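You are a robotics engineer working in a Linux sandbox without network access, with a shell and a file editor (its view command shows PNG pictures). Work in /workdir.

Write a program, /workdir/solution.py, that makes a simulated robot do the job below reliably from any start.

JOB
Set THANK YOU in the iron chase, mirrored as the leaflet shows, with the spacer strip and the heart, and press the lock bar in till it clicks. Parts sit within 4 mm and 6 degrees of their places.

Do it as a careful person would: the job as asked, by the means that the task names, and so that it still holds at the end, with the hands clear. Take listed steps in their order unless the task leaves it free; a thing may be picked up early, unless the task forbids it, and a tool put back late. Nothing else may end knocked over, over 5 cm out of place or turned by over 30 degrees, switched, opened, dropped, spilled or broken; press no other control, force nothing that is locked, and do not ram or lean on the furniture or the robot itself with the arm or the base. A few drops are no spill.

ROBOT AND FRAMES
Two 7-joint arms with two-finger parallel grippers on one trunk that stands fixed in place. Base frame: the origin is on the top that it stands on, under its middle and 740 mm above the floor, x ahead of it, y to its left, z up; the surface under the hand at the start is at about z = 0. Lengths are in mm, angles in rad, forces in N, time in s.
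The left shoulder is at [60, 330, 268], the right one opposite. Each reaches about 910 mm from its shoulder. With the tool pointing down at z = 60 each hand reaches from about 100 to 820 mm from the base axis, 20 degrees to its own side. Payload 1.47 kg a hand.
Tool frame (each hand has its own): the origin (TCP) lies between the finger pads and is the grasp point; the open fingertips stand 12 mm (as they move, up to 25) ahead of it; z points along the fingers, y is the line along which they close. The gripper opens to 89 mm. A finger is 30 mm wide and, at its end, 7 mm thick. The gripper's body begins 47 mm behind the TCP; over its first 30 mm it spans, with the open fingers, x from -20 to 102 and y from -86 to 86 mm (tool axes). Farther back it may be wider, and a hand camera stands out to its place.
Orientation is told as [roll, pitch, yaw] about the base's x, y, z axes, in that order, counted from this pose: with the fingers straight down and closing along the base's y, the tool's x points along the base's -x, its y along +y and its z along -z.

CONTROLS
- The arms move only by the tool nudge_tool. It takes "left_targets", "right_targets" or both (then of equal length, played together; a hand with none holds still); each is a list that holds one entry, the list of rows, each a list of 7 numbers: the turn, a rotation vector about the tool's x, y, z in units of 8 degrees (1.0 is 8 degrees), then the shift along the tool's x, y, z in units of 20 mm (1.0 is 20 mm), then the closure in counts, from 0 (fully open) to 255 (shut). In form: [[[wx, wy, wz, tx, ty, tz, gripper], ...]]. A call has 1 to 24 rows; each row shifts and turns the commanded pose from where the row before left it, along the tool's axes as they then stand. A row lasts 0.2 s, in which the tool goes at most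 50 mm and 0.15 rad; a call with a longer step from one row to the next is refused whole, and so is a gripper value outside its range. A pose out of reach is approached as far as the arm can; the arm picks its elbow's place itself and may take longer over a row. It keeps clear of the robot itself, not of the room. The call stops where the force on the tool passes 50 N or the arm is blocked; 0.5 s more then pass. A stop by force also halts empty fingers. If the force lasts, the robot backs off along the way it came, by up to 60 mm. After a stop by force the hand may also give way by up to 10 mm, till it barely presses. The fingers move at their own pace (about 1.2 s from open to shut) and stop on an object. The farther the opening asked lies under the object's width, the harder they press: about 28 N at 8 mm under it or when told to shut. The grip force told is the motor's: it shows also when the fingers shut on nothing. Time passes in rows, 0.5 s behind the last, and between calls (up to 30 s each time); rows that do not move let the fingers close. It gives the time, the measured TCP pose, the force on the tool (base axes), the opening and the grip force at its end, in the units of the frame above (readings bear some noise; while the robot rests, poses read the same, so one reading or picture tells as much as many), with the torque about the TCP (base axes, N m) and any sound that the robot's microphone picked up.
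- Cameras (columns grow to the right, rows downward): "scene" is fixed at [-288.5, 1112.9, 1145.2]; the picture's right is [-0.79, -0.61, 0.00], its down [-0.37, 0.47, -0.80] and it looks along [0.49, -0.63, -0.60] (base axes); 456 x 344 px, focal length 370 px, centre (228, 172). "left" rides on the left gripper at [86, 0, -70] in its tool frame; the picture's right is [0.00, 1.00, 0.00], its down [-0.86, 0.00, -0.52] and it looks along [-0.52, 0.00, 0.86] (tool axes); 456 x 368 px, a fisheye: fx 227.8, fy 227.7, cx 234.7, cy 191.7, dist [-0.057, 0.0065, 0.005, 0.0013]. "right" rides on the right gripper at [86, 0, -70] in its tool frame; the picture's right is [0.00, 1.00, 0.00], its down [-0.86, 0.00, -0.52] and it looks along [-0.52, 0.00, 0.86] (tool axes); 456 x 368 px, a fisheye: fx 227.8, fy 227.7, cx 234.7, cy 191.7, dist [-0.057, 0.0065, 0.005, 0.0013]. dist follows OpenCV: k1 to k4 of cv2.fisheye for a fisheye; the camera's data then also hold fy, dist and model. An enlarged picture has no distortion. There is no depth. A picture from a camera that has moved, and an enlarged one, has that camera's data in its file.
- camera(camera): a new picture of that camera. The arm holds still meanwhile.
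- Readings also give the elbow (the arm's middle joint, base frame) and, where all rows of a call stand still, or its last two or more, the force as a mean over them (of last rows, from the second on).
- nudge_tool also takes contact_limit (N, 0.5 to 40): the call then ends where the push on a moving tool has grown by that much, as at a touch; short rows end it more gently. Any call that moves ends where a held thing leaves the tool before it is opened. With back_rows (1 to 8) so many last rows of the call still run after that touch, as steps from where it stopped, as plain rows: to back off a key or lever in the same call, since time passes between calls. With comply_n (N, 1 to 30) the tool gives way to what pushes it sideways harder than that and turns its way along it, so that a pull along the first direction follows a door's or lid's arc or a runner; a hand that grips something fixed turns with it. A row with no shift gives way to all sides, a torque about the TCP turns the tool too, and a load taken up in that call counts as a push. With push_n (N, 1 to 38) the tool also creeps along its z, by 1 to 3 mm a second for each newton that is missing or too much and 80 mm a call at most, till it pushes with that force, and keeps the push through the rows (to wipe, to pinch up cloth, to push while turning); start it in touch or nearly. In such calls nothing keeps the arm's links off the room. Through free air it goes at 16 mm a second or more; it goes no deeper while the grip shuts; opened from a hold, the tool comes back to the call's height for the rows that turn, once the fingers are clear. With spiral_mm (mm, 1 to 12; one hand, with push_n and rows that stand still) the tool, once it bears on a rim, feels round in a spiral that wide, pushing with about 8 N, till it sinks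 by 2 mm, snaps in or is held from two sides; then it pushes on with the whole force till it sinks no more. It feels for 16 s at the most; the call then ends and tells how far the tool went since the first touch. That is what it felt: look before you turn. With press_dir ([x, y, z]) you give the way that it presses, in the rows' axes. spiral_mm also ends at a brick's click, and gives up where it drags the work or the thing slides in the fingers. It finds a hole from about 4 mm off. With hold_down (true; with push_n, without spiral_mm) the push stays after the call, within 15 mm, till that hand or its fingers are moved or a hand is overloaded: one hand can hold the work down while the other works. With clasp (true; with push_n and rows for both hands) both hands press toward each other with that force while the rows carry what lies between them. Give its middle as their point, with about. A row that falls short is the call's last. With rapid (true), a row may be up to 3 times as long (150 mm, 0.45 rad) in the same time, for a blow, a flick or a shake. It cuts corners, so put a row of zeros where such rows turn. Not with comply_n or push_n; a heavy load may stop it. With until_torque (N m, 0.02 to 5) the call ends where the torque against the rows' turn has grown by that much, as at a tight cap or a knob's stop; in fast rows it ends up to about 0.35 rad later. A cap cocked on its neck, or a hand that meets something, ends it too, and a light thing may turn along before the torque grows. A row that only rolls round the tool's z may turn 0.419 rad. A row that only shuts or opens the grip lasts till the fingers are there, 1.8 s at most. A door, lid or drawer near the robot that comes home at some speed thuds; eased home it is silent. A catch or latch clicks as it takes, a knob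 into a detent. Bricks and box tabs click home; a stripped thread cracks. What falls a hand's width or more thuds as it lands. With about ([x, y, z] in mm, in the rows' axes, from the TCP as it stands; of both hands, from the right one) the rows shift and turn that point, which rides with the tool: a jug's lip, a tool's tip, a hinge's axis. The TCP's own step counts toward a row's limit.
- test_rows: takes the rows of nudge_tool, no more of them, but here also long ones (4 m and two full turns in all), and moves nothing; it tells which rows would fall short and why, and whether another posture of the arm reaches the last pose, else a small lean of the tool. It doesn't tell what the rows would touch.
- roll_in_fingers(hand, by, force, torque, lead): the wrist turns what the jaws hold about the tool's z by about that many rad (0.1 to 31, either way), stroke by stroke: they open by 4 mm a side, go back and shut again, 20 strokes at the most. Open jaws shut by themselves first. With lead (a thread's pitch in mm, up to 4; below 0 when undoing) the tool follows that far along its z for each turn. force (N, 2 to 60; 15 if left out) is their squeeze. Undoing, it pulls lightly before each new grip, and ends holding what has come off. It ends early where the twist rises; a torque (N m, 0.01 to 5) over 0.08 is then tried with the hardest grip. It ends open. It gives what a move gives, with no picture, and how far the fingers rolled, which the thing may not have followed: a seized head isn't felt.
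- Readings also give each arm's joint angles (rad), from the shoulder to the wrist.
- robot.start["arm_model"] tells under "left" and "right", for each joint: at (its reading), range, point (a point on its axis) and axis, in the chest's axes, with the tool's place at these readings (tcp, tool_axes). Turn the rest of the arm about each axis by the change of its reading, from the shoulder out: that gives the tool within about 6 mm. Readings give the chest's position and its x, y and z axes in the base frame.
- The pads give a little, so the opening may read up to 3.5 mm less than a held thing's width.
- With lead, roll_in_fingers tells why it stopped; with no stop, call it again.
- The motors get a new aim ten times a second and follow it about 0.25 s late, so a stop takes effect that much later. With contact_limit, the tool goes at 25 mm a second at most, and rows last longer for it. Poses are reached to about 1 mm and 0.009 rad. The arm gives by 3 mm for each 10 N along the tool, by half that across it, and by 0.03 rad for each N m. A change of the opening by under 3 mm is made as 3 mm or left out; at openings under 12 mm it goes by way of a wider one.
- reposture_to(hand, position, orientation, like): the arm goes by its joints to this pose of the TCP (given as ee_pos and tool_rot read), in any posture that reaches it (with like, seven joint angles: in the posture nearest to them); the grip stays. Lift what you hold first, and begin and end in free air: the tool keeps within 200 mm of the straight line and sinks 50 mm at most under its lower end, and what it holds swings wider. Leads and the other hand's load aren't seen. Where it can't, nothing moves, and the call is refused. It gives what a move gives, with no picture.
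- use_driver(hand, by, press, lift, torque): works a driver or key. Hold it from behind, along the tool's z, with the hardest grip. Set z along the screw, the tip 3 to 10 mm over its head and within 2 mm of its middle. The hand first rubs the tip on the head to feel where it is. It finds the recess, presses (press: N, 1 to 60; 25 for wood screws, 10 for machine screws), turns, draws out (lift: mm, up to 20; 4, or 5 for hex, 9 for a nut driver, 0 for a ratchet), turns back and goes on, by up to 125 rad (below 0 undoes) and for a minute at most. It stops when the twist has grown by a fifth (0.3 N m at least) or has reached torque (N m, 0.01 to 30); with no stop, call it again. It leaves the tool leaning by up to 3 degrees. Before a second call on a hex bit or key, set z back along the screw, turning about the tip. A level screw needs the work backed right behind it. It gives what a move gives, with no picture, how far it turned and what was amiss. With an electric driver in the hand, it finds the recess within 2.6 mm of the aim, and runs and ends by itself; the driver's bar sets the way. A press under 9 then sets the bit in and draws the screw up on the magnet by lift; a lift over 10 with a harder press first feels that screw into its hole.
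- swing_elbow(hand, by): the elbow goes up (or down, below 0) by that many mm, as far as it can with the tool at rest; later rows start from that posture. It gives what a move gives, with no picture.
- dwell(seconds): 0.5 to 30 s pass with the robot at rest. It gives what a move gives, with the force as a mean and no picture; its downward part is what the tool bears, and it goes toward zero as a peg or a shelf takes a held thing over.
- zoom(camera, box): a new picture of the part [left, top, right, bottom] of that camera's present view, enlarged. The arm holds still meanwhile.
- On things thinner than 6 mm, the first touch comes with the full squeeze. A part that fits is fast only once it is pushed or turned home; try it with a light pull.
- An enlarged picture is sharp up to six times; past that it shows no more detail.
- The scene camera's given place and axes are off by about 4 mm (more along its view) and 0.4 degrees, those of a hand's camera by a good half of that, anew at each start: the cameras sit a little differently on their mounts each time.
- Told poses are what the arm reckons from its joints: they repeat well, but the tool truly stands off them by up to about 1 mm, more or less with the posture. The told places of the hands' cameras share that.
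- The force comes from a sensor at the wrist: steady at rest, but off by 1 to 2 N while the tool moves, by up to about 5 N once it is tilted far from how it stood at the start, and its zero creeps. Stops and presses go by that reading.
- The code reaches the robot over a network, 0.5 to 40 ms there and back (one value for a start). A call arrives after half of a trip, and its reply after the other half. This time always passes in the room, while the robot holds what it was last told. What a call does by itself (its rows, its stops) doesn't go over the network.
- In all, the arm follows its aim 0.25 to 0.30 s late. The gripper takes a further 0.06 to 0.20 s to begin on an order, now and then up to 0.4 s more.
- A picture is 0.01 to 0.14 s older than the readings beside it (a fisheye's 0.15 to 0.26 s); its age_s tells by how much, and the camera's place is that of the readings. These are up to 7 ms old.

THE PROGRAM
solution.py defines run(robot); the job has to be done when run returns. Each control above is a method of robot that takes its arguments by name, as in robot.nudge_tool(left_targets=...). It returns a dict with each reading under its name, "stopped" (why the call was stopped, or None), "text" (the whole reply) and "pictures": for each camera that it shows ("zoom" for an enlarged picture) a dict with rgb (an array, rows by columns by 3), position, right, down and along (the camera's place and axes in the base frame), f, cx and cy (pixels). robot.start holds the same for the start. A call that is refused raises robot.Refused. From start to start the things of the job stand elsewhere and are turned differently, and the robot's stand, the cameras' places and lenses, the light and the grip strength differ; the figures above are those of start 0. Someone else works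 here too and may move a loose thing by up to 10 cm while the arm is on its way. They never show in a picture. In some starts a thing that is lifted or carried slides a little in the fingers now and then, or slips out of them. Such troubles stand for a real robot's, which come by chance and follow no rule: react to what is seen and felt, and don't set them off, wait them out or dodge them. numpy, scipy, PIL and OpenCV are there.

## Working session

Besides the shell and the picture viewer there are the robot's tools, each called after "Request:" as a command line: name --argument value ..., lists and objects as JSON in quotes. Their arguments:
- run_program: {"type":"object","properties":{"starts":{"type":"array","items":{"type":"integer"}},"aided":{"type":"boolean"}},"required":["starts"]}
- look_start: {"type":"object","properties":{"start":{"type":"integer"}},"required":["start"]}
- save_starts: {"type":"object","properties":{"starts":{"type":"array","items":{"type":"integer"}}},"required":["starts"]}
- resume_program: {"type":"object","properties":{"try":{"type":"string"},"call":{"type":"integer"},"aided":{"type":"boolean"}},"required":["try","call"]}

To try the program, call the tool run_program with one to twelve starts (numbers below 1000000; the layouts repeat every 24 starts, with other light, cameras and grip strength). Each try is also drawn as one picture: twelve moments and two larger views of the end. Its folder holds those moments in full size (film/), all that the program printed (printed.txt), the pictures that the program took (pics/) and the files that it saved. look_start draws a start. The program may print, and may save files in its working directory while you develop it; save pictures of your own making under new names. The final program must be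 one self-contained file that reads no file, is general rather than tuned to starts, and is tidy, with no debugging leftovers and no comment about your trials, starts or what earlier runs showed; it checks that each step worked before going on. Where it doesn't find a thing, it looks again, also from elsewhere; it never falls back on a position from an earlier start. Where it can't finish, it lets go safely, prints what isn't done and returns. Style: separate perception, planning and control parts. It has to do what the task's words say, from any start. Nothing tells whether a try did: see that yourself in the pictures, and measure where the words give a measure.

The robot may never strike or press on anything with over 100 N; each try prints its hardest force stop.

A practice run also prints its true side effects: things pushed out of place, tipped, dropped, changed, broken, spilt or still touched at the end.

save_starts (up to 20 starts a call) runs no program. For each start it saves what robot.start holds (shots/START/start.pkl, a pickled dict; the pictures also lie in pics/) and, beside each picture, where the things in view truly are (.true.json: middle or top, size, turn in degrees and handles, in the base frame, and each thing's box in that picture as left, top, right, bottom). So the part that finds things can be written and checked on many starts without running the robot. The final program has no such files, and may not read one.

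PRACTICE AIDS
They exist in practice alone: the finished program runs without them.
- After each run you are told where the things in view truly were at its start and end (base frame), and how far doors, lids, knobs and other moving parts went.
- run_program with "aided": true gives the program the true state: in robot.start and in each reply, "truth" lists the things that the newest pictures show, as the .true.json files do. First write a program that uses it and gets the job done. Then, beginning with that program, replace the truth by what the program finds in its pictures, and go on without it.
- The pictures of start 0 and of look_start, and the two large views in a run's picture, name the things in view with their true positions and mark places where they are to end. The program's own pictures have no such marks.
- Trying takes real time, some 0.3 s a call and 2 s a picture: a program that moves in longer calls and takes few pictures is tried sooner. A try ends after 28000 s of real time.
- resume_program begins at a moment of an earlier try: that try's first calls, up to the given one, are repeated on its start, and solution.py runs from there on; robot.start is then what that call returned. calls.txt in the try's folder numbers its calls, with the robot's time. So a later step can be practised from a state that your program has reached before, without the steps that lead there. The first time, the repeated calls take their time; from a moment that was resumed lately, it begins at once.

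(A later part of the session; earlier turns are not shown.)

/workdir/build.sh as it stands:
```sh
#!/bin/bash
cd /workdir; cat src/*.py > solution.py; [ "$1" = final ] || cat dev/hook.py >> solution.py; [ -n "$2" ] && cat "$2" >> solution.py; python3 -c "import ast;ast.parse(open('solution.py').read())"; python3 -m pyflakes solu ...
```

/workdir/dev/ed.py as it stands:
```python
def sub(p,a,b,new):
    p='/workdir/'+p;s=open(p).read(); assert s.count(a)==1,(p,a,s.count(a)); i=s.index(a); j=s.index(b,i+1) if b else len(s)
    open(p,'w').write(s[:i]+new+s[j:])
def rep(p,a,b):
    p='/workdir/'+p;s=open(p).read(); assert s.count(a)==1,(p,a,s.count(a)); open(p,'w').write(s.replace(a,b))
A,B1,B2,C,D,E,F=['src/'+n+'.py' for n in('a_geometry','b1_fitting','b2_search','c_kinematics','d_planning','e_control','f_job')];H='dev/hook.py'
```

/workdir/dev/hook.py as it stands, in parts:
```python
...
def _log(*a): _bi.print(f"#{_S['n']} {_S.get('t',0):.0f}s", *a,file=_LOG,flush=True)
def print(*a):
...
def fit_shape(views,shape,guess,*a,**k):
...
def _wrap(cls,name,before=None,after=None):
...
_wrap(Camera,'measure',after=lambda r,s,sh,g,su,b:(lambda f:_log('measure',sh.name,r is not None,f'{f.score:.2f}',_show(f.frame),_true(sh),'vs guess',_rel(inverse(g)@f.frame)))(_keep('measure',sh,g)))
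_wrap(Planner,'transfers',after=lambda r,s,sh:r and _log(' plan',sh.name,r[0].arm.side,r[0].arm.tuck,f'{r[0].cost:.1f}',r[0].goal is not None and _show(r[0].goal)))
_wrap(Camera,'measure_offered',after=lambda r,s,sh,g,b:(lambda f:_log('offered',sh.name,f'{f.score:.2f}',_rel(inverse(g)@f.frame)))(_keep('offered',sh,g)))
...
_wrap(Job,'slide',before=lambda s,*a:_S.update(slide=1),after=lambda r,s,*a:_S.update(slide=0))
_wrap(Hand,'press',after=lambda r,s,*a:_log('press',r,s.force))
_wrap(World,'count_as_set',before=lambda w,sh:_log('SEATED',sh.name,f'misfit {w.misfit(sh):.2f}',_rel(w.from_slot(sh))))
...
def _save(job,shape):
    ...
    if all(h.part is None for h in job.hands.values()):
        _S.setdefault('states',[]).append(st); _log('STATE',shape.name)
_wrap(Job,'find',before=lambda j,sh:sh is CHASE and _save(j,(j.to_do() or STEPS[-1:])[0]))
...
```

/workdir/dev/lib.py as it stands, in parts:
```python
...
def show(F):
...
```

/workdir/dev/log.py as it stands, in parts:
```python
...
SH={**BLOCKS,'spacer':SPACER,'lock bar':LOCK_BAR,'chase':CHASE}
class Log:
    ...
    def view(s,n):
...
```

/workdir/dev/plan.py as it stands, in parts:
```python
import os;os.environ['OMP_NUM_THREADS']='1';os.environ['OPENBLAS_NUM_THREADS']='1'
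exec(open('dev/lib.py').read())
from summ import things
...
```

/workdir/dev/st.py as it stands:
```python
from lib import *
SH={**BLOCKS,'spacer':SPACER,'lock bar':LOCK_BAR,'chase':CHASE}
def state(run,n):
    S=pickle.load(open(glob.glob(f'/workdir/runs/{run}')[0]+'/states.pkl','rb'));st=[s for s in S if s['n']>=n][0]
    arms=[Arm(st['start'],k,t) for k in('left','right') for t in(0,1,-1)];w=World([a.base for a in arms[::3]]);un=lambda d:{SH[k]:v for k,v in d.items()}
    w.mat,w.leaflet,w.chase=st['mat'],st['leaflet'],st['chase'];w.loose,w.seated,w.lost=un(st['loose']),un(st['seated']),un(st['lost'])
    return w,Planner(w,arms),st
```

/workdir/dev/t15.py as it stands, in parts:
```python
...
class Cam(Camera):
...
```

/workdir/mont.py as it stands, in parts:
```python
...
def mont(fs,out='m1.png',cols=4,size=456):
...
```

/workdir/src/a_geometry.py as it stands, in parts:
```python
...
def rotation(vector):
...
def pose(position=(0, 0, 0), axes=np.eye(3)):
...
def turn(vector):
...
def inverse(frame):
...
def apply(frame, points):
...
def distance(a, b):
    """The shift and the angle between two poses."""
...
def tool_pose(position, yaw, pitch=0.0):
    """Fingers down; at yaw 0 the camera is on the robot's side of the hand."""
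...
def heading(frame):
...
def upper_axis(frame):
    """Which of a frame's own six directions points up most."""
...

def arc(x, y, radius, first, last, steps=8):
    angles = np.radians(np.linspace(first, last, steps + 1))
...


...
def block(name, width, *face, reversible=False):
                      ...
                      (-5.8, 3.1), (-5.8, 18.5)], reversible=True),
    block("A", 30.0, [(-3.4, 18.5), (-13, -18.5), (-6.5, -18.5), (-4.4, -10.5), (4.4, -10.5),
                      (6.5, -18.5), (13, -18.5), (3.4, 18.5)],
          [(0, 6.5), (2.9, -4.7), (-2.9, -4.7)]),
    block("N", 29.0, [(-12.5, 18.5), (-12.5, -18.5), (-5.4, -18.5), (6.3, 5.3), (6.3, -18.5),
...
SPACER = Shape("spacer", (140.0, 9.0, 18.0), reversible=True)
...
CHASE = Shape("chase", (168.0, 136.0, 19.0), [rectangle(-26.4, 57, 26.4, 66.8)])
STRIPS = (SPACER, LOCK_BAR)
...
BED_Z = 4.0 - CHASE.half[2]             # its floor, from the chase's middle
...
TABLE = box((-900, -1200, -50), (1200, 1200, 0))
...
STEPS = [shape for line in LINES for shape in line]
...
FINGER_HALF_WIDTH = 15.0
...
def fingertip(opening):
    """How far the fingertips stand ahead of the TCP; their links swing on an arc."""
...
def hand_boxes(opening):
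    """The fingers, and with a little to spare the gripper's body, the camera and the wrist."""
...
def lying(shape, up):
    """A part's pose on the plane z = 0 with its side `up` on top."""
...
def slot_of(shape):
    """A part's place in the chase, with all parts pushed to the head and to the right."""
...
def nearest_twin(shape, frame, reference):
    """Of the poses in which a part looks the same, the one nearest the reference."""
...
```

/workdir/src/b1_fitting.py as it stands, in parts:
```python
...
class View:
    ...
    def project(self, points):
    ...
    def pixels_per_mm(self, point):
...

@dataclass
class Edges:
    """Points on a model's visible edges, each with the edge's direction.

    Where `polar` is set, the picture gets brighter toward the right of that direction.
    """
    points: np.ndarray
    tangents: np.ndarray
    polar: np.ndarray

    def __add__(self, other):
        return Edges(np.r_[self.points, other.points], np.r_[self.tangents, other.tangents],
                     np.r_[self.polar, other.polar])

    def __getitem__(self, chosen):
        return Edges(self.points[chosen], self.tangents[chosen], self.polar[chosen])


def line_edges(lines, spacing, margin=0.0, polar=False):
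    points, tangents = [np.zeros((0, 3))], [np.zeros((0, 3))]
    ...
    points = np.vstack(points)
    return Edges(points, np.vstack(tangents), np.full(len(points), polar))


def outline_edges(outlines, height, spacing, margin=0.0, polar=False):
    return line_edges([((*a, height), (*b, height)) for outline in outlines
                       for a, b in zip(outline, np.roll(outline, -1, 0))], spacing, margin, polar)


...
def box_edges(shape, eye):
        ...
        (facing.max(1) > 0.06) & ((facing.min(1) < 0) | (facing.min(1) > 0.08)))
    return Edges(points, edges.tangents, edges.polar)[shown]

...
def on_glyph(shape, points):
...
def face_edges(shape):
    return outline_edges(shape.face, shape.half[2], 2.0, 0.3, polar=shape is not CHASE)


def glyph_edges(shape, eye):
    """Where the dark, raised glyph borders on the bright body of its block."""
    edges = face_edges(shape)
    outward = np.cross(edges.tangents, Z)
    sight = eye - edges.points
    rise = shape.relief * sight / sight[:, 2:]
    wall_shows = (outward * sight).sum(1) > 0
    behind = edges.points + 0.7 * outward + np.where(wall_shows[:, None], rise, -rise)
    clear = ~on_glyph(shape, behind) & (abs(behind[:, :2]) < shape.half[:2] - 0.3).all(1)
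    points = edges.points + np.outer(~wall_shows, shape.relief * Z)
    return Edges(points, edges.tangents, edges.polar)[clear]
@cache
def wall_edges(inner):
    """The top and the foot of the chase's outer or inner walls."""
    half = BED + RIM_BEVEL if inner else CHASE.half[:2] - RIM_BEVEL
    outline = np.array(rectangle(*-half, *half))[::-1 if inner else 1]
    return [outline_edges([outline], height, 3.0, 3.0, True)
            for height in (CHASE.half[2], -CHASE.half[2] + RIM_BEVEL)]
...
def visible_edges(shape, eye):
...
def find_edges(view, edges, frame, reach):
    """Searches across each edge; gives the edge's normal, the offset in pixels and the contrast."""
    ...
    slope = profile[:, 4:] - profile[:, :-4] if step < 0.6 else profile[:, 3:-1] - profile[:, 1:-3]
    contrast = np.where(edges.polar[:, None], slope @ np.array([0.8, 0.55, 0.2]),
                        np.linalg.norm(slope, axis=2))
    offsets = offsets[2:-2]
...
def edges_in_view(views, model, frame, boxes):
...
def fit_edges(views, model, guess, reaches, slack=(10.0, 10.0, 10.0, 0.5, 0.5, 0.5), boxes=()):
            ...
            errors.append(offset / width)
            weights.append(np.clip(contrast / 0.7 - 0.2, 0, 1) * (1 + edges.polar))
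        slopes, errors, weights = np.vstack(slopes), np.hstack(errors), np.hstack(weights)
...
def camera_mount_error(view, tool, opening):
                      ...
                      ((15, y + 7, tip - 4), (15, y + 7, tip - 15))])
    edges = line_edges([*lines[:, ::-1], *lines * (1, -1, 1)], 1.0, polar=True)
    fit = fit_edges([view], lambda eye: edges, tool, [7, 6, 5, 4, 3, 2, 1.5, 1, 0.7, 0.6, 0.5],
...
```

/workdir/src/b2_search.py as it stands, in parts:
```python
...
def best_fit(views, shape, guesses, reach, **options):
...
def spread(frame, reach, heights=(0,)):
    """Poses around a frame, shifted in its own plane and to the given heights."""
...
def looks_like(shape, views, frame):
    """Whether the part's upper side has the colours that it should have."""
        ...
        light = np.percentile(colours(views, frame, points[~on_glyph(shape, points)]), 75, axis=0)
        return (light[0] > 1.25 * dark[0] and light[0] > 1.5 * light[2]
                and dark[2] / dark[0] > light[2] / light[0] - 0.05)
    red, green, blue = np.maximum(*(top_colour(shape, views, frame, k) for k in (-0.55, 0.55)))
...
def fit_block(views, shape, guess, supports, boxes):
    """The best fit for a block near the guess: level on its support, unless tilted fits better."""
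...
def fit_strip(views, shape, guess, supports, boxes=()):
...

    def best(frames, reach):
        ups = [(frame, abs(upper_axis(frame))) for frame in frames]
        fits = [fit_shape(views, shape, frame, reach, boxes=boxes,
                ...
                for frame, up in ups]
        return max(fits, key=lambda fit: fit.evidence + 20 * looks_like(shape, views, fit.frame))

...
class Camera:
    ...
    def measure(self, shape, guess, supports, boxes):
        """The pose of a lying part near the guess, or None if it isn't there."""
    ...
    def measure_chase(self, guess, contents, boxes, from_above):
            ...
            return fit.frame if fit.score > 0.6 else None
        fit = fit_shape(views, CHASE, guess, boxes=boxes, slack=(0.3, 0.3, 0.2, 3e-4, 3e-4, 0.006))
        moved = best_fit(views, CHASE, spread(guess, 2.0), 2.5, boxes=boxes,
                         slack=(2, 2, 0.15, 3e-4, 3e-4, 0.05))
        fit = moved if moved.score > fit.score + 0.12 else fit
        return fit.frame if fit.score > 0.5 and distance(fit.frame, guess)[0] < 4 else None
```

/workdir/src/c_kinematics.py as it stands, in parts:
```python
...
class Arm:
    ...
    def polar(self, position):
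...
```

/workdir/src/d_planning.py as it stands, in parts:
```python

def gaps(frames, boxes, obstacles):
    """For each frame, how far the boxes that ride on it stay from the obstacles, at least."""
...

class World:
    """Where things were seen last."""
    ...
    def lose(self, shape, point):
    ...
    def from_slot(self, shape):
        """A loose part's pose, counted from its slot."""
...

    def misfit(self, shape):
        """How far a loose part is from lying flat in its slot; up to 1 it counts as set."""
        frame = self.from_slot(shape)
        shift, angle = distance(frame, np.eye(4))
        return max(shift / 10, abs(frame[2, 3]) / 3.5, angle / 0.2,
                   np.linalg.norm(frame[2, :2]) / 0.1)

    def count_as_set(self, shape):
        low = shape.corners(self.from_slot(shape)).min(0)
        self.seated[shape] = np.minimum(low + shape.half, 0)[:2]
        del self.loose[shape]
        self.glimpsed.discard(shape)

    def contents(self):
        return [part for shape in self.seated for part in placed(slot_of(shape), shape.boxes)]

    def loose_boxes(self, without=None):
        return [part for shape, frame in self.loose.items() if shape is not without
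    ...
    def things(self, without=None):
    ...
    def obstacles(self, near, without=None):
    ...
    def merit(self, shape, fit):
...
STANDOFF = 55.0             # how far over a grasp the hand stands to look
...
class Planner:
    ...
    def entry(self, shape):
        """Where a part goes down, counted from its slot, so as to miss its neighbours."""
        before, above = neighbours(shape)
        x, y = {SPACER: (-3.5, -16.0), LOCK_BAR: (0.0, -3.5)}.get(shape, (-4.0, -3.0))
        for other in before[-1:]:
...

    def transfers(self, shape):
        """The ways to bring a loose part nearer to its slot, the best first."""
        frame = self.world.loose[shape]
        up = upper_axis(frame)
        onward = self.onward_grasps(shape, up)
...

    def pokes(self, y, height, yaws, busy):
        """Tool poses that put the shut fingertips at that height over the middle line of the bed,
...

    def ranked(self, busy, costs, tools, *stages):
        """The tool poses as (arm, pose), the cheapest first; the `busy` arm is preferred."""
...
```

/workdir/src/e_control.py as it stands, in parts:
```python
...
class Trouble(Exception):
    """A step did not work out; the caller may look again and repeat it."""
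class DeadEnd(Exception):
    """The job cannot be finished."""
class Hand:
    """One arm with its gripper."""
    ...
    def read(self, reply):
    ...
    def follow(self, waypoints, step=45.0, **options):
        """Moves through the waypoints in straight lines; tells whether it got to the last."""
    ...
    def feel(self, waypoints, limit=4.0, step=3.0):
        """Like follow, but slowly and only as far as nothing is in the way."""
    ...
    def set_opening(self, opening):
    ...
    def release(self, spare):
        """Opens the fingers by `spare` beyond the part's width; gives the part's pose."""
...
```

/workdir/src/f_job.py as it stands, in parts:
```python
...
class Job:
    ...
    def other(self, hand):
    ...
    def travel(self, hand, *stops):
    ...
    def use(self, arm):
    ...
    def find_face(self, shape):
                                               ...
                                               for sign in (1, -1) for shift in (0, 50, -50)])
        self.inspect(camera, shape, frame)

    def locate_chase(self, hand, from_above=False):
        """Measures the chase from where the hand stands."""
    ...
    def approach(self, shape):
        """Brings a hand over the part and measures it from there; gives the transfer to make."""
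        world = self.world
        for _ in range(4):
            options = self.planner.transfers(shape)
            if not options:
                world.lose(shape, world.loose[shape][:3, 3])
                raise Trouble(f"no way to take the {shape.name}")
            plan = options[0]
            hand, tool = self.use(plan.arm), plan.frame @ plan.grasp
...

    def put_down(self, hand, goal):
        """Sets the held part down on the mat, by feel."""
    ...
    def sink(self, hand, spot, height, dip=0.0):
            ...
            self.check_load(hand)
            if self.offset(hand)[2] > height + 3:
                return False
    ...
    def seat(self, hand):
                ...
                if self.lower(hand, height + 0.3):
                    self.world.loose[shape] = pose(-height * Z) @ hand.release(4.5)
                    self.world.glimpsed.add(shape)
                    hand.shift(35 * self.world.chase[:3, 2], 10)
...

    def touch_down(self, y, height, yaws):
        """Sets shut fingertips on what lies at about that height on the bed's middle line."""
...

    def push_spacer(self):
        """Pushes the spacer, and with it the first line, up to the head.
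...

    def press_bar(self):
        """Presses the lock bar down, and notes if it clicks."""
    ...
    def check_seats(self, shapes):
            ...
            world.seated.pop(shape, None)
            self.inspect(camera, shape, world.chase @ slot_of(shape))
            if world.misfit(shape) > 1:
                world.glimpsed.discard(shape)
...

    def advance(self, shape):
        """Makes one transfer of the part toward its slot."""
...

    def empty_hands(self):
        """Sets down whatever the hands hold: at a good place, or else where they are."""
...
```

View /workdir/m1.png

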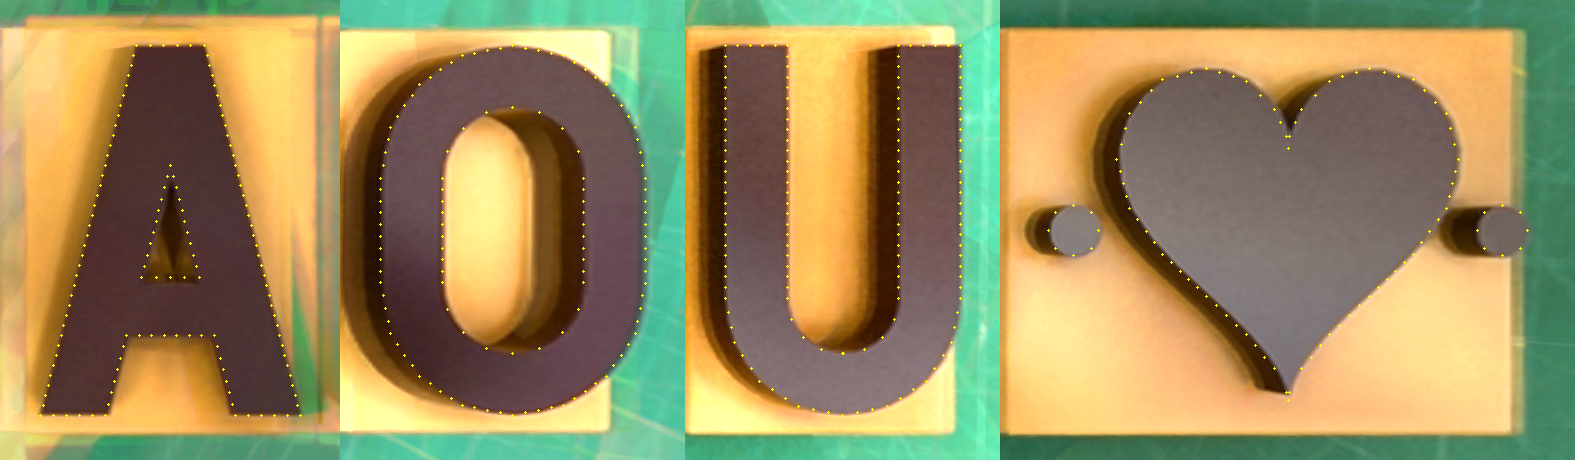

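```bash
cd /workdir/dev; python3 - <<'E'
from ed import *
rep(A,'''    block("A", 30.0, [(-3.4, 18.5), (-13, -18.5), (-6.5, -18.5), (-4.4, -10.5), (4.4, -10.5),
                      (6.5, -18.5), (13, -18.5), (3.4, 18.5)],
          [(0, 6.5), (2.9, -4.7), (-2.9, -4.7)]),''','''    block("A", 30.0, [(-3.55, 18.5), (-13.15, -18.5), (-6.25, -18.5), (-4.2, -10.6), (4.2, -10.6),
                      (6.25, -18.5), (13.15, -18.5), (3.55, 18.5)],
          [(0, 5.4), (2.75, -5.1), (-2.75, -5.1)]),''')
# move gaps() to the geometry part
s=open('/workdir/'+D).read();i=s.index('def gaps(');j=s.index('class World:');g=s[i:j]
open('/workdir/'+D,'w').write(s[:i]+s[j:])
rep(A,'def arc(',g+'def arc(')
rep(B2,'''        return (light[0] > 1.25 * dark[0] and light[0] > 1.5 * light[2]
                and dark[2] / dark[0] > light[2] / light[0] - 0.05)''','''        return (light[0] > 1.25 * dark[0] and light[0] > 1.5 * light[2]
                and (dark[2] + 8) / (dark[0] + 8) > light[2] / light[0] - 0.05)''')
rep(B2,'''    def best(frames, reach):
        ups''','''    def merit(fit):
        intrudes = gaps([fit.frame], shape.boxes, [TABLE, *boxes])[0] < -4
        return fit.evidence + 20 * looks_like(shape, views, fit.frame) - 40 * intrudes

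    def best(frames, reach):
        ups''')
rep(B2,"        return max(fits, key=lambda fit: fit.evidence + 20 * looks_like(shape, views, fit.frame))","        return max(fits, key=merit)")
rep(B2,'''        fit = fit_shape(views, CHASE, guess, boxes=boxes, slack=(0.3, 0.3, 0.2, 3e-4, 3e-4, 0.006))
        moved = best_fit(views, CHASE, spread(guess, 2.0), 2.5, boxes=boxes,
                         slack=(2, 2, 0.15, 3e-4, 3e-4, 0.05))
        fit = moved if moved.score > fit.score + 0.12 else fit
''','''        fits = [fit_shape(views, CHASE, start, boxes=boxes, slack=(give, give, 0.15, 3e-4, 3e-4, give / 45))
                for start in spread(guess, 2.0) for give in (0.3, 2.0)]
        fit = max(fits, key=lambda fit: fit.score - 0.05 * distance(fit.frame, guess)[0])
''')
sub(D,'    def misfit(self, shape):','    def count_as_set','''    def misfit(self, shape):
        """How far a loose part is from lying flat in its slot; up to 1 it counts as set.

        One that rests on the rim or on another part lies much higher or more aslant than that.
        """
        frame = self.from_slot(shape)
        return max(*abs(frame[:3, 3]) / (10, 3.5 if shape is SPACER else 10, 6.5),
                   distance(frame, np.eye(4))[1] / 0.22)

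    def spacer_gap(self):
        """How far the spacer stands from its slot, if it stands in the chase; else None."""
        frame = self.from_slot(SPACER)
        gap = -frame[1, 3]
        shift, angle = distance(frame, pose(-gap * Y))
        return gap if -2 < gap < 22 and shift < 5 and angle < 0.15 else None

''')
rep(D,'SPACER: (-3.5, -16.0)','SPACER: (-3.5, -17.0)')
rep(F,'''            if self.offset(hand)[2] > height + 3:''','''            if self.offset(hand)[2] > max(height + 3, 7):''')
rep(F,'''                    self.world.loose[shape] = pose(-height * Z) @ hand.release(4.5)
''','''                    self.world.loose[shape] = pose(-self.offset(hand)[2] * Z) @ hand.release(4.5)
''')
sub(F,'    def push_spacer(self):','    def press_bar','''    def push_spacer(self, gap):
        """Pushes the spacer, and with it the first line, up to the head.

        The fingers' flat narrow sides do it just over the floor, where they cannot tip it.
        """
        world, way = self.world, gap + 5
        y = slot_of(SPACER)[1, 3] - SPACER.half[1] - FINGER_HALF_WIDTH - way
        hand = self.touch_down(y, 0.0, (np.pi / 2, -np.pi / 2))
        _, ahead, up = world.chase[:3, :3].T
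        near = pose((way - 4) * ahead) @ hand.aim
        for lift in (2.0, 3.5, 5.0):
            hand.shift((lift - (hand.aim - near)[:3, 3] @ up) * up)
            if hand.feel([pose(lift * up) @ near], 4.0, 2.0):
                hand.feel([pose(9 * ahead) @ hand.aim], 4.0, 0.7)
                break
        hand.shift(-4 * ahead)
        hand.shift(STANDOFF * up, 12)
        world.loose[SPACER] = world.chase @ slot_of(SPACER)
        world.glimpsed.add(SPACER)

''')
rep(F,'''            self.inspect(camera, shape, world.chase @ slot_of(shape))
''','''            self.inspect(camera, shape,
                         world.chase @ pose(0.4 * self.planner.entry(shape)) @ slot_of(shape))
''')
sub(F,'    def advance(self, shape):','    def empty_hands','''    def transfer(self, shape):
        """Takes the part and brings it nearer to its slot; tells whether it is in the chase now."""
        plan = self.approach(shape)
        if plan is None:
            self.drag(shape)
            return False
        hand = self.active
        self.pick(hand, shape, plan)
        if plan.goal is not None:
            self.put_down(hand, plan.goal)
        elif shape in STRIPS and upper_axis(plan.frame)[2] < 1:
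            self.pass_over(hand)
        else:
            self.seat(hand)
            return True
        return False

    def advance(self, shape):
        """Does the next thing that a part needs to come to its slot."""
        world = self.world
        self.find(shape)
        if shape in world.seated:
            return
        if self.locked:
            raise DeadEnd(f"the {shape.name} is out of place in the locked chase")
        if (shape is SPACER and world.spacer_gap() is not None) or self.transfer(shape):
            if shape is SPACER and world.spacer_gap() is not None:
                self.push_spacer(world.spacer_gap())
            self.check_seats(STEPS[-2::-1] if shape is STEPS[-2] else [shape])

''')
rep(F,'''        """Brings a hand over the part and measures it from there; gives the transfer to make."""''','''        """Brings a hand over the part and measures it from there; gives the transfer to make,
        or None if there is no way to take the part."""''')
rep(F,'''            options = self.planner.transfers(shape)
            if not options:
                world.lose(shape, world.loose[shape][:3, 3])
                raise Trouble(f"no way to take the {shape.name}")
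''','''            options = self.planner.transfers(shape, world.loose[shape])
            if not options:
                return None
''')
rep(F,'''    def put_down(self, hand, goal):''','''    def drag(self, shape):
        """Draws a part out of a tight spot, with the shut fingertips on its top."""
        world, start = self.world, self.world.loose[shape]
        way, pokes = self.planner.way_out(shape, self.active.arm)
        world.lose(shape, start[:3, 3])
        hand, tool = self.bring_fingertips(pokes, f"there is no way to take the {shape.name}")
        self.inspect(self.cameras[hand.side], shape, start)
        tool = world.loose[shape] @ inverse(start) @ tool
        hand.feel([pose(10 * Z) @ tool], 4.0, 5.0)
        if not hand.feel([pose(-5 * Z) @ tool], 3.0, 1.5):
            hand.follow([pose(way) @ hand.aim], 3.0, push_n=4.0)
        hand.shift(STANDOFF * Z, 12)
        world.lose(shape, start[:3, 3] + way)

    def put_down(self, hand, goal):''')
sub(F,'    def touch_down(self, y, height, yaws):','    def push_spacer','''    def bring_fingertips(self, pokes, complaint):
        """Brings shut fingertips over the first of the pokes that they get to: (hand, tool pose)."""
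        for arm, tool in pokes[:10]:
            with suppress(Trouble):
                hand = self.use(arm)
                hand.set_opening(0)
                self.travel(hand, pose(45 * Z) @ tool, tool)
                return hand, tool
        raise Trouble(complaint)

    def touch_down(self, y, height, yaws):
        """Sets shut fingertips on what lies at about that height on the bed's middle line."""
        world = self.world
        pokes = self.planner.pokes(world.chase @ pose((0, y, BED_Z + height)), yaws, self.active.arm)
        hand, tool = self.bring_fingertips(pokes, "the fingertips do not reach into the chase")
        tool = inverse(world.chase) @ tool
        self.locate_chase(hand)
        hand.feel([world.chase @ pose(14 * Z) @ tool], 4.0, 5.0)
        hand.feel([world.chase @ pose(-6 * Z) @ tool], 3.0, 1.5)
        return hand

''')
sub(D,'    def pokes(self','    def ranked','''    def pokes(self, spot, yaws, busy):
        """Tool poses that put the shut fingertips on a spot, turned by one of the yaws against
        its axes: a list of (arm, pose), the best first."""
        leans = (0.0, 0.3, -0.3, 0.55, -0.55)
        tools = np.array([spot @ turn(lean * Y) @ tool_pose(fingertip(0) * Z, yaw)
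                          for yaw in yaws for lean in leans])
        costs = 5 * np.abs(leans * len(yaws))
        costs[gaps(tools, hand_boxes(0)[6:], self.world.obstacles(spot[:3, 3])) < 5] = np.inf
        return self.ranked(busy, costs, tools, pose(STANDOFF * Z) @ tools, tools)

    def way_out(self, shape, busy):
        """A shift after which a part can be taken, and the pokes that could draw it there."""
        frame = self.world.loose[shape]
        room = np.array([gaps([frame], shape.boxes, [thing])[0]
                         for thing in self.world.obstacles(frame[:3, 3], shape)])
        for length, angle in product((15, 30, 50), np.arange(8) * np.pi / 4):
            way = length * rotation((heading(frame) + angle) * Z)[:, 0]
            passing = [pose(share * way) @ frame for share in (0.25, 0.5, 0.75, 1)]
            left = np.array([gaps(passing, shape.boxes, [thing]).min()
                             for thing in self.world.obstacles(frame[:3, 3], shape)])
            if all(left > np.minimum(room - 0.5, 2)) and self.transfers(shape, passing[-1]):
                up = upper_axis(frame)
                top = frame @ pose(shape.half * up + shape.relief * (up[2] > 0) * Z) @ inverse(
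                    pose(axes=lying(shape, up)[:3, :3]))
                return way, self.pokes(top, np.arange(4) * np.pi / 2, busy)
        return None, []

''')
rep(D,'''    def transfers(self, shape):
        """The ways to bring a loose part nearer to its slot, the best first."""
        frame = self.world.loose[shape]
''','''    def transfers(self, shape, frame):
        """The ways to bring a part that lies there nearer to its slot, the best first."""
''')
rep(H,"after=lambda r,s,sh:r and _log(' plan'","after=lambda r,s,sh,fr:r and _log(' plan'")
rep(H,"_log('STATE',shape.name)","_log('STATE',shape.name,job.active.side,job.active.joints.round(1))")
rep(H,"_wrap(Hand,'press',","""_wrap(Planner,'way_out',after=lambda r,s,sh,b:_log('DRAG',sh.name,r[0],len(r[1])))
_wrap(Job,'push_spacer',before=lambda s,g:_log('PUSH',f'{g:.1f}'))
_follow=Hand.follow
def _fo(s,w,*a,**k):
    r=_follow(s,w,*a,**k)
    if not r and not k: _log('  short',s.side,np.round(distance(s.pose,w[-1]),2),s.pose[:3,3].round(),s.joints.round(1),s.force)
    return r
Hand.follow=_fo
_wrap(Hand,'press',""")
E
grep -n "transfers(" plan.py; sed -i 's/transfers(\([a-z]*\))/transfers(\1,w.loose[\1])/' plan.py; grep -n "transfers(" plan.py
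python3 - <<'E'
from st import *
w,p,st=state('020_start2',284);t=time.time()
print(show(w.loose[SPACER]),len(p.transfers(SPACER,w.loose[SPACER])))
w.loose[SPACER]=pose((192.1,473.7,4.6),w.loose[SPACER][:3,:3]);print(len(p.transfers(SPACER,w.loose[SPACER])),time.time()-t)
way,pk=p.way_out(SPACER,p.arms[0]);print(way,len(pk),pk[0][0].side,pk[0][1],time.time()-t)
E
python3 t15.py 020_start19 276; python3 t15.py 020_start1 423 158 580 592;python3 t15.py 020_start13 635 650 683; python3 t15.py 020_start6 444 455
```

```text
26:            tr=P.transfers(sh)
26:            tr=P.transfers(sh,w.loose[sh])
276 spacer 0.85 (144.4,-30.1,18.9 y102.4 T5.0) -> False 0.5s
423 Y 0.98 (375.9,-0.5,17.8 y-0.5 T0.2) -> (375.9,-0.5,17.8 y-0.5 T0.2) 0.1s
158 H 0.95 (374.4,117.3,18.3 y156.4 T0.1) -> (374.4,117.3,18.3 y156.4 T0.1) 0.1s
580 A 0.80 (194.8,133.2,23.4 y-6.6 T5.9) -> False 0.4s
592 A 0.83 (198.6,134.2,24.1 y-7.7 T6.4) -> (197.4,135.4,20.0 y-6.8 T4.9) 0.8s
635 A 0.73 (172.7,-526.2,28.2 y179.8 T9.7) -> (170.9,-526.8,24.3 y179.1 T0.9) 0.1s
650 A 0.79 (172.3,-527.8,24.8 y179.8 T7.9) -> (171.7,-528.2,24.0 y179.3 T7.6) 0.8s
683 A 0.80 (172.0,-528.0,25.1 y-179.8 T9.2) -> (171.1,-528.5,24.6 y179.2 T9.6) 0.8s
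444 A 0.75 (137.7,-532.9,25.3 y166.0 T11.6) -> (139.9,-535.6,16.7 y167.7 T10.0) 0.7s
455 A 0.68 (141.1,-532.1,24.8 y167.8 T10.1) -> (139.8,-533.2,24.4 y168.3 T9.7) 0.8sTraceback (most recent call last):
  File "<stdin>", line 3, in <module>
KeyError: Shape(name='spacer', size=(140.0, 9.0, 18.0), face=[], relief=0.0, reversible=True, bevel=0.6)
```

```bash
cd /workdir/dev; python3 - <<'E'
from t15 import *
ims=[]
for run,n in (('020_start1',580),('020_start6',444),('020_start13',683)):
    L=Log(run);e=L.fit(n);v=L.view(n);sh=SH[e[2]]
    f=best_fit([v],sh,[e[5]@pose((x,y,0)) for x in(0,-2) for y in (0,-2)],2.5,boxes=e[6],slack=(4,4,.3,.003,.003,.1))
    print(f.score,f.count,show(f.frame),looks_like(sh,[v],f.frame))
    ed=edges_in_view([v],lambda eye:visible_edges(sh,eye),f.frame,e[6])[0][1]
    sc=v.pixels_per_mm(f.frame[:3,3]);ac,off,con=find_edges(v,ed,f.frame,max(1.5*sc,4))
    k=4;im=cv2.resize(bgr(v.rgb*1.4),None,fx=k,fy=k,interpolation=cv2.INTER_CUBIC)
    px=v.project(apply(f.frame,ed.points))
    for u,a,o,c in zip(px,ac,off,con):
        g=np.clip(c/.4-.3,0,1)*np.exp(-(o/max(.5*sc,1.6))**2)
        p=lambda q:tuple(np.round((q+.5)*k).astype(int).tolist())
        cv2.circle(im,p(u),3,(0,255,0) if g>.6 else (0,0,255),-1);cv2.line(im,p(u),p(u+a*o),(255,255,255),1)
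    lo,hi=((px.min(0)-15)*k).astype(int).clip(0),((px.max(0)+15)*k).astype(int);ims.append(im[lo[1]:hi[1],lo[0]:hi[0]])
mont(ims,'/workdir/m1.png',3,560)
E
```

```text
0.6158993301191606 97 (195.7,132.5,21.4 y-7.0 T0.4) True
0.6689253254612073 89 (140.0,-532.8,20.6 y167.6 T4.7) True
0.6510705706550562 87 (170.8,-527.7,21.2 y179.0 T0.7) True
```

View /workdir/m1.png

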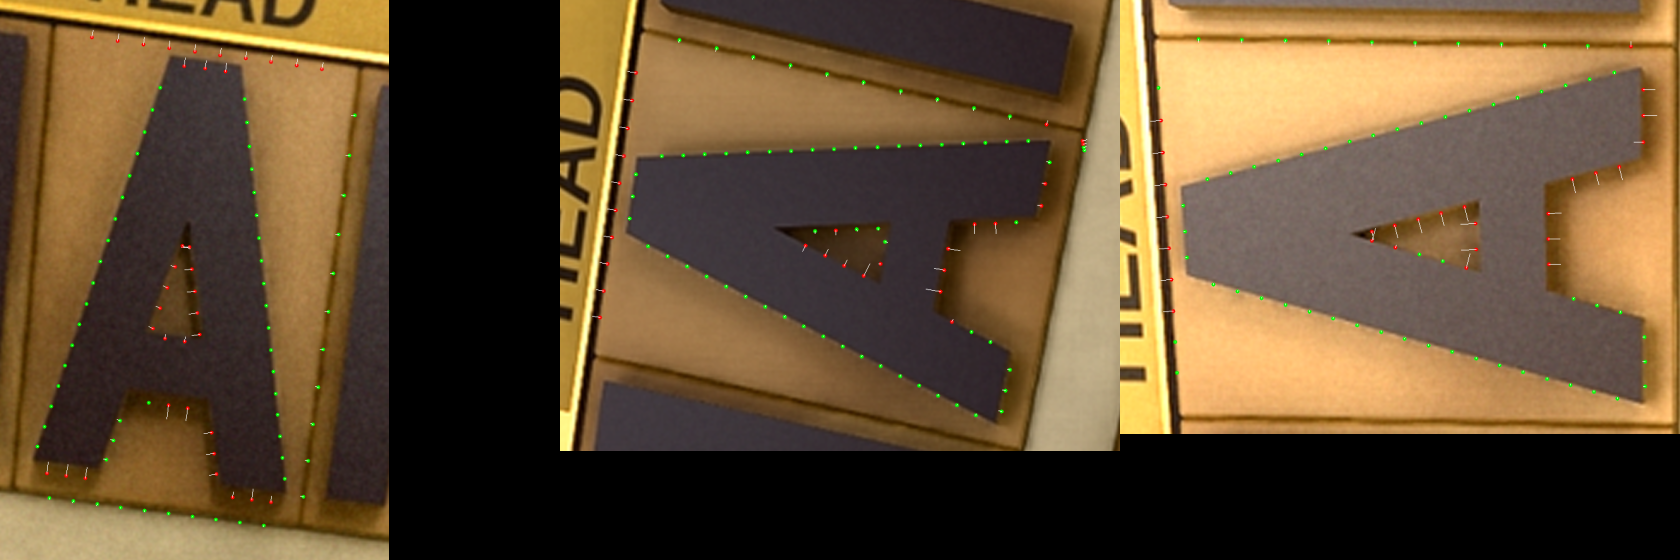

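```bash
cd /workdir/dev; cp ../src/b1_fitting.py /tmp/b1_old.py; cat > t24.py <<'E'
from t15 import *
import re
out={}
for run in ['020_start1','020_start13','020_start6','020_start12','020_start2','019_start3','020_start19']:
    L=Log(run);txt=open(L.dir+'/log.txt').read();cnt={}
    for e in L.fits:
        sh=SH[e[2]]
        if e[0] not in('measure','held') or not sh.relief or e[4]<0.6: continue
        w,_=world(L,e[1][0]);vs=[L.view(k) for k in e[1]]
        inch=e[0]=='measure' and w.chase is not None and distance(w.chase@slot_of(sh),nearest_twin(sh,e[3],w.chase))[0]<9
        kind='held' if e[0]=='held' else 'chase' if inch else 'mat'
        cnt[kind,e[2]]=cnt.get((kind,e[2]),0)+1
        if cnt[kind,e[2]]>2: continue
        if kind=='held':
            f=fit_shape(vs,sh,e[5],boxes=e[6],slack=(3,1.5,3,.01,.16,.01));d=inverse(e[3])@f.frame
        else:
            fs=[fit_block(vs,sh,e[5] if inch else e[3],w.supports,e[6])]
            f=fit_shape(vs,sh,fs[0].frame,1.2,boxes=e[6],slack=(10,10,10,.01,.01,.5));d=inverse(e[5] if inch else e[3])@f.frame
        out.setdefault(kind,[]).append((f.score,d[2,3],np.linalg.norm(d[2,:2]),np.linalg.norm(d[:2,3]),e[2],run,e[1][0]))
for k,v in out.items():
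    a=np.array([r[:4] for r in v]);print(k,len(v),'score',np.percentile(a[:,0],[0,5,25,50]),'z',np.percentile(a[:,1],[0,5,50,95,100]),'tilt',np.percentile(a[:,2],[50,95,100]),'xy',np.percentile(a[:,3],[50,95,100]),[(round(r[0],2),*r[4:]) for r in sorted(v)[:2]])
E
python3 t24.py; python3 - <<'E'
from ed import *
rep(B1,'''    """Points on a model's visible edges, each with the edge's direction.

    Where `polar` is set, the picture gets brighter toward the right of that direction.
    """
    points: np.ndarray
    tangents: np.ndarray
    polar: np.ndarray
''','''    """Points on a model's visible edges, each with the edge's direction and with the way in which
    the picture's colours change toward the right of that direction."""
    points: np.ndarray
    tangents: np.ndarray
    changes: np.ndarray
''')
rep(B1,'@dataclass\nclass Edges:','''ANY_CHANGE, BRIGHTER, WARMER = (0, 0, 0), (0.8, 0.55, 0.2), (1.3, 0, -1.1)


@dataclass
class Edges:''')
s=open('/workdir/'+B1).read()
for a,b in (('self.polar, other.polar','self.changes, other.changes'),('self.polar[chosen]','self.changes[chosen]'),
 ('margin=0.0, polar=False','margin=0.0, change=ANY_CHANGE'),('np.full(len(points), polar)','np.tile(change, (len(points), 1))'),
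 ('spacing, margin, polar)','spacing, margin, change)'),('return Edges(points, edges.tangents, edges.polar)[shown]','return replace(edges, points=points)[shown]'),
 ('outline_edges(shape.face, shape.half[2], 2.0, 0.3, polar=shape is not CHASE)','outline_edges(shape.face, shape.half[2] + shape.relief, 2.0, 0.3,\n                         ANY_CHANGE if shape is CHASE else WARMER if shape.relief else BRIGHTER)'),
 ('3.0, 3.0, True)','3.0, 3.0, BRIGHTER)'),('1.0, polar=True)','1.0, change=BRIGHTER)'),
 ('''np.where(edges.polar[:, None], slope @ np.array([0.8, 0.55, 0.2]),
                        np.linalg.norm(slope, axis=2))''','''np.where(edges.changes.any(1)[:, None], (slope * edges.changes[:, None]).sum(2),
                        np.linalg.norm(slope, axis=2))'''),('(1 + edges.polar)','(1 + edges.changes.any(1))')):
    assert a in s,a; s=s.replace(a,b)
open('/workdir/'+B1,'w').write(s)
sub(B1,'def glyph_edges','@cache\ndef wall_edges','''def glyph_edges(shape, eye):
    """Where the grey top of a raised glyph borders on its brown walls or on its block."""
    edges = face_edges(shape)
    outward, sight = np.cross(edges.tangents, Z), eye - edges.points
    behind = edges.points + 0.7 * outward - shape.relief * sight / sight[:, 2:]
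    return edges[((outward * sight).sum(1) > 0)
                 | (abs(behind[:, :2]) < shape.half[:2] - 0.3).all(1)]


''')
rep('dev/lib.py','edges.polar)','edges.changes.any(1))')
E
grep -n polar ../src/b*.py; python3 t24.py
```

```text
mat 75 score [0.85 0.87 0.92 0.94] z [-0.32 -0.15  0.    0.01  0.03] tilt [0.   0.01 0.01] xy [0.   0.12 0.15] [(np.float64(0.85), 'N', '020_start19', 156), (np.float64(0.86), 'N', '020_start1', 239)]
held 54 score [0.22 0.82 0.86 0.88] z [-0.17 -0.07  0.    0.    4.73] tilt [0.   0.01 0.03] xy [0.   0.09 3.84] [(np.float64(0.22), 'Y', '020_start1', 384), (np.float64(0.8), 'K', '020_start13', 191)]
chase 84 score [0.68 0.75 0.83 0.89] z [-2.68 -1.83  0.5   1.82  2.19] tilt [0.01 0.08 0.13] xy [0.92 3.5  6.23] [(np.float64(0.68), 'A', '020_start6', 444), (np.float64(0.73), 'A', '020_start13', 635)]
mat 75 score [0.63 0.75 0.89 0.93] z [-2.33 -0.57 -0.21 -0.05  0.12] tilt [0.   0.01 0.02] xy [0.08 0.34 0.62] [(np.float64(0.63), 'H', '020_start1', 138), (np.float64(0.64), 'H', '020_start1', 158)]
held 54 score [0.23 0.62 0.79 0.87] z [-0.65 -0.33 -0.06  0.48  4.5 ] tilt [0.01 0.02 0.13] xy [0.1  0.32 3.09] [(np.float64(0.23), 'Y', '020_start1', 384), (np.float64(0.46), 'O', '020_start1', 475)]
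chase 84 score [0.76 0.84 0.88 0.91] z [-4.73 -1.6   0.08  1.39  2.24] tilt [0.01 0.05 0.1 ] xy [0.85 3.44 6.23] [(np.float64(0.76), 'A', '020_start19', 146), (np.float64(0.8), 'N', '020_start1', 282)]
```

```bash
cd /workdir/dev; python3 - <<'E'
from ed import *
sub(B1,'def glyph_edges','@cache\ndef wall_edges','''def glyph_edges(shape, eye):
    """Where a glyph borders on its block: its grey top, or the foot of a wall that shows well."""
    top = face_edges(shape)
    outward, sight = np.cross(top.tangents, Z), eye - top.points
    rise = shape.relief * sight / sight[:, 2:]
    wall = (outward * rise).sum(1)
    behind = top.points + 0.7 * outward + np.where(wall[:, None] > 0, rise, -rise)
    clear = ~on_glyph(shape, behind) & (abs(behind[:, :2]) < shape.half[:2] - 0.3).all(1)
    foot = Edges(top.points - shape.relief * Z, top.tangents, np.tile(BRIGHTER, (len(wall), 1)))
    return top[clear & (wall < WW)] + foot[clear & (wall >= WW)]


''')
E
for ww in 1.0 1.4; do sed -i "s/^WW = .*//" ../src/b1_fitting.py; echo "WW = $ww" >> ../src/b1_fitting.py; python3 t24.py | cut -c1-260; done
```

```text
mat 75 score [0.84 0.88 0.92 0.94] z [-0.69 -0.52 -0.14  0.02  0.07] tilt [0.   0.01 0.02] xy [0.07 0.29 0.55] [(np.float64(0.84), 'N', '020_start1', 239), (np.float64(0.85), 'N', '020_start19', 156)]
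held 54 score [0.19 0.82 0.88 0.9 ] z [-0.34 -0.26 -0.06  0.11  4.74] tilt [0.   0.01 0.04] xy [0.06 0.28 3.85] [(np.float64(0.19), 'Y', '020_start1', 384), (np.float64(0.79), 'O', '020_start1', 475)]
chase 84 score [0.76 0.84 0.88 0.92] z [-4.73 -1.67  0.08  1.37  1.68] tilt [0.01 0.05 0.1 ] xy [0.85 3.47 6.23] [(np.float64(0.76), 'A', '020_start19', 146), (np.float64(0.8), 'N', '020_start1', 282)]
mat 75 score [0.83 0.88 0.92 0.94] z [-0.69 -0.52 -0.15  0.02  0.08] tilt [0.   0.01 0.02] xy [0.07 0.29 0.55] [(np.float64(0.83), 'N', '020_start19', 156), (np.float64(0.83), 'N', '020_start1', 239)]
held 54 score [0.19 0.83 0.88 0.9 ] z [-0.34 -0.27 -0.05  0.14  4.74] tilt [0.   0.01 0.04] xy [0.07 0.28 3.85] [(np.float64(0.19), 'Y', '020_start1', 384), (np.float64(0.81), 'K', '020_start13', 191)]
chase 84 score [0.76 0.84 0.88 0.92] z [-4.73 -1.61  0.1   1.38  2.28] tilt [0.01 0.05 0.1 ] xy [0.85 3.47 6.23] [(np.float64(0.76), 'A', '020_start19', 146), (np.float64(0.8), 'N', '020_start1', 282)]
```

```bash
cd /workdir/dev; sed -i '/^WW = /d; s/wall < WW/wall < 1.2/; s/wall >= WW/wall >= 1.2/' ../src/b1_fitting.py; tail -3 ../src/b1_fitting.py; python3 - <<'E'
from st import *
w,p,st=state('020_start2',262);t=time.time()
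print(show(w.loose[SPACER]),len(p.transfers(SPACER,w.loose[SPACER])),w.mat)
w.loose[SPACER]=pose((192.1,473.7,4.6),w.loose[SPACER][:3,:3]);print(len(p.transfers(SPACER,w.loose[SPACER])),time.time()-t)
way,pk=p.way_out(SPACER,p.arms[0]);print(way,len(pk),pk[0][0].side,pk[0][1],time.time()-t)
E
python3 - <<'E'
from t15 import *
L=Log('020_start19');e=L.fit(276);w,_=world(L,276);w.chase=e[5]@inverse(slot_of(SPACER))
print(show(Cam(L,276).measure(SPACER,e[5]@pose((-1.4,-6.8,0)),w.supports,w.things(SPACER))))
for r,n in(('020_start12',485),('020_start1',577),('020_start13',393)):
  L=Log(r);e=L.fit(n);w,_=world(L,n);w.chase=e[5]@inverse(slot_of(SPACER));w.seated.pop(SPACER,None)
  print(show(e[3]),show(Cam(L,n).measure(SPACER,e[5]@pose((-1.4,-6.8,0)),w.supports,e[6])))
E
cat t4.py | head -30
```

```text
    if fit.score > 0.65:
        return inverse(view.frame) @ tool @ inverse(fit.frame) @ view.frame

(189.3,473.3,4.5 y92.8 T90.0) 172 (array([[  1.  ,  -0.  ,   0.  , 358.37],
       [  0.  ,   1.  ,   0.  , 148.73],
       [  0.  ,   0.  ,   1.  ,   4.  ],
       [  0.  ,   0.  ,   0.  ,   1.  ]]), array([149.79, 458.61,   4.  ]))
0 0.9557497501373291
[-11.11  10.08   0.  ] 31 left [[ -0.05   1.     0.01 191.78]
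 [  0.95   0.05  -0.3  480.77]
 [ -0.3   -0.    -0.96  31.97]
 [  0.     0.     0.     1.  ]] 2.111994743347168
(166.1,-24.1,20.9 y102.3 T5.0)
(236.1,168.2,19.3 y102.4 T0.6) (236.1,168.2,19.3 y102.4 T0.6)
(192.3,107.7,20.3 y-7.0 T0.4) (192.3,107.7,20.3 y-7.0 T0.4)
(172.0,-502.0,20.7 y178.9 T0.9) (172.0,-502.0,20.7 y178.9 T0.9)
import os;os.environ['OMP_NUM_THREADS']='1';os.environ['OPENBLAS_NUM_THREADS']='1'
from lib import *
cv2.setNumThreads(1)
D=survey_logs()
def one(s):
  T=D[s][1];w=World([np.array([60,330.]),np.array([60,-330.])]);t=time.time()
  tops=[TopView(vs,(10,vs[0].eye[1]-270),(620,vs[0].eye[1]+270)) for vs in D[s][0]]
  w.mat=find_mat(tops);w.leaflet=find_leaflet(tops,w.mat);r=[]
  for top in tops: r+=Camera.find_parts(None,top.without(w.leaflet_boxes()),w.robot_boxes(top.eye),w.supports,False)
  w.take_in(r);o=[];Z_=[]
  for n,sh in {**BLOCKS,'spacer':SPACER,'lock bar':LOCK_BAR,'chase':CHASE}.items():
    F=w.chase if sh is CHASE else w.loose.get(sh)
    if F is None: o.append(n+' MISSING');continue
    if n not in T: continue
    G=truepose(T[n],sh);d=(F-G)[:3,3];tl=np.degrees(np.arccos(abs(F[2,:3]).max()));tt=T[n]['tilt']%90;tt=min(tt,90-tt)
    a=np.degrees(wrap(heading(F)-heading(G)));a=(a+90)%180-90 if sh.reversible else a
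    if np.linalg.norm(d)>5 or abs(tl-tt)>6 or abs(a)>5: o.append(f"{n} d{d.round()} a{a:.0f} T{tl:.0f}/{tt}")
  return f'{s} {time.time()-t:.0f}s '+' | '.join(o)
from multiprocessing import Pool
print(*Pool(2).map(one,sorted(D)),sep='\n')
```

```bash
cd /workdir/dev; python3 - <<'E'
from ed import *
rep(D,'self.transfers(shape, passing[-1])','self.transfers(shape, passing[2])')
E
timeout 570 python3 t4.py; cd ..; ./build.sh dev
```

```text
6 34s L d[-5. -4. -9.] a-0 T1/0
25 30s T d[-1. -0. -7.] a-0 T18/19 | N d[-3. -0. -4.] a-1 T2/0 | O d[ 2.  1. -8.] a4 T0/0
26 31s K d[-3. -5. -0.] a-0 T0/0 | O d[-4. -5. -0.] a0 T0/0 | E d[-3. -4. -7.] a0 T1/0 | chase d[-3. -4.  1.] a0 T6/6
27 36s T d[-4. -3. -7.] a1 T12/0 | A d[ 2. -1. -5.] a1 T13/0
28 31s O d[ 0. -2. -5.] a-0 T5/0 | L d[ 1.  1. -6.] a1 T2/0
29 32s U d[-2.  1. -5.] a-0 T13/13
31 33s heart d[-3. -3. -7.] a0 T9/0 | E d[-3.  0. -6.] a0 T2/0
32 28s H d[ 1.  2. -8.] a1 T0/0 | A d[ -2.  -1. -10.] a0 T16/13 | K d[ 1.  3. -7.] a-4 T0/16 | Y d[-1. -5.  4.] a-0 T2/0 | heart d[ 1.  6. -9.] a-1 T12/0 | chase d[-3. -6. -2.] a-1 T1/0
33 31s H d[-3.  3. -6.] a1 T16/15 | U d[-5. -1. -8.] a1 T0/0 | heart d[-3.  4. -5.] a2 T4/0
34 36s 
35 35s E d[-4.  0. -4.] a-0 T1/0
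36 34s T d[-4. -1. -4.] a-0 T13/14 | L d[-4.  1. -2.] a-0 T6/0
37 34s A d[-1. -1. -5.] a0 T14/16 | N d[ -2.   5. -10.] a1 T1/0
2480 solution.py
```

```bash
cd /workdir/dev; cp ../src/b1_fitting.py /tmp/b1_new.py; cp /tmp/b1_old.py ../src/b1_fitting.py; timeout 570 python3 t4.py; cp /tmp/b1_new.py ../src/b1_fitting.py
```

```text
6 34s N d[-4. -5. -0.] a-0 T0/0
25 29s A d[-1. -5. -8.] a-1 T6/0 | O d[ 2.  1. -8.] a4 T0/0 | L d[-3.  0. -6.] a0 T13/0 | E d[-3. -4. -4.] a0 T2/0
26 30s chase d[-3. -4.  1.] a0 T6/6
27 34s T d[-3.  0. -5.] a0 T7/0 | L d[-1. -1.  1.] a1 T10/0
28 31s Y d[-1. -0. -0.] a-0 T7/0 | O d[-1. -3. -4.] a-0 T3/0 | L d[-0.  0. -4.] a-0 T6/0
29 32s H d[ 0.  3. -4.] a1 T17/19
31 32s K d[ 1. -3. -5.] a-1 T6/0 | heart d[-3. -2. -3.] a0 T8/0
32 28s T d[2. 1. 2.] a1 T10/0 | K d[ 0.  2. -7.] a-1 T0/16 | O d[ 1. -7. -9.] a-1 T8/0 | heart d[-1.  4. -2.] a-0 T12/0 | chase d[-3. -6. -2.] a-1 T1/0
33 28s H d[ 1. -7. -2.] a2 T24/15 | heart d[-3. -2. -2.] a-1 T6/0
34 35s L d[-2. -2. -2.] a1 T13/0
35 33s N d[-4. -1. -3.] a1 T13/13
36 34s 
37 33s A d[ 1. -5. -5.] a-1 T16/16
```

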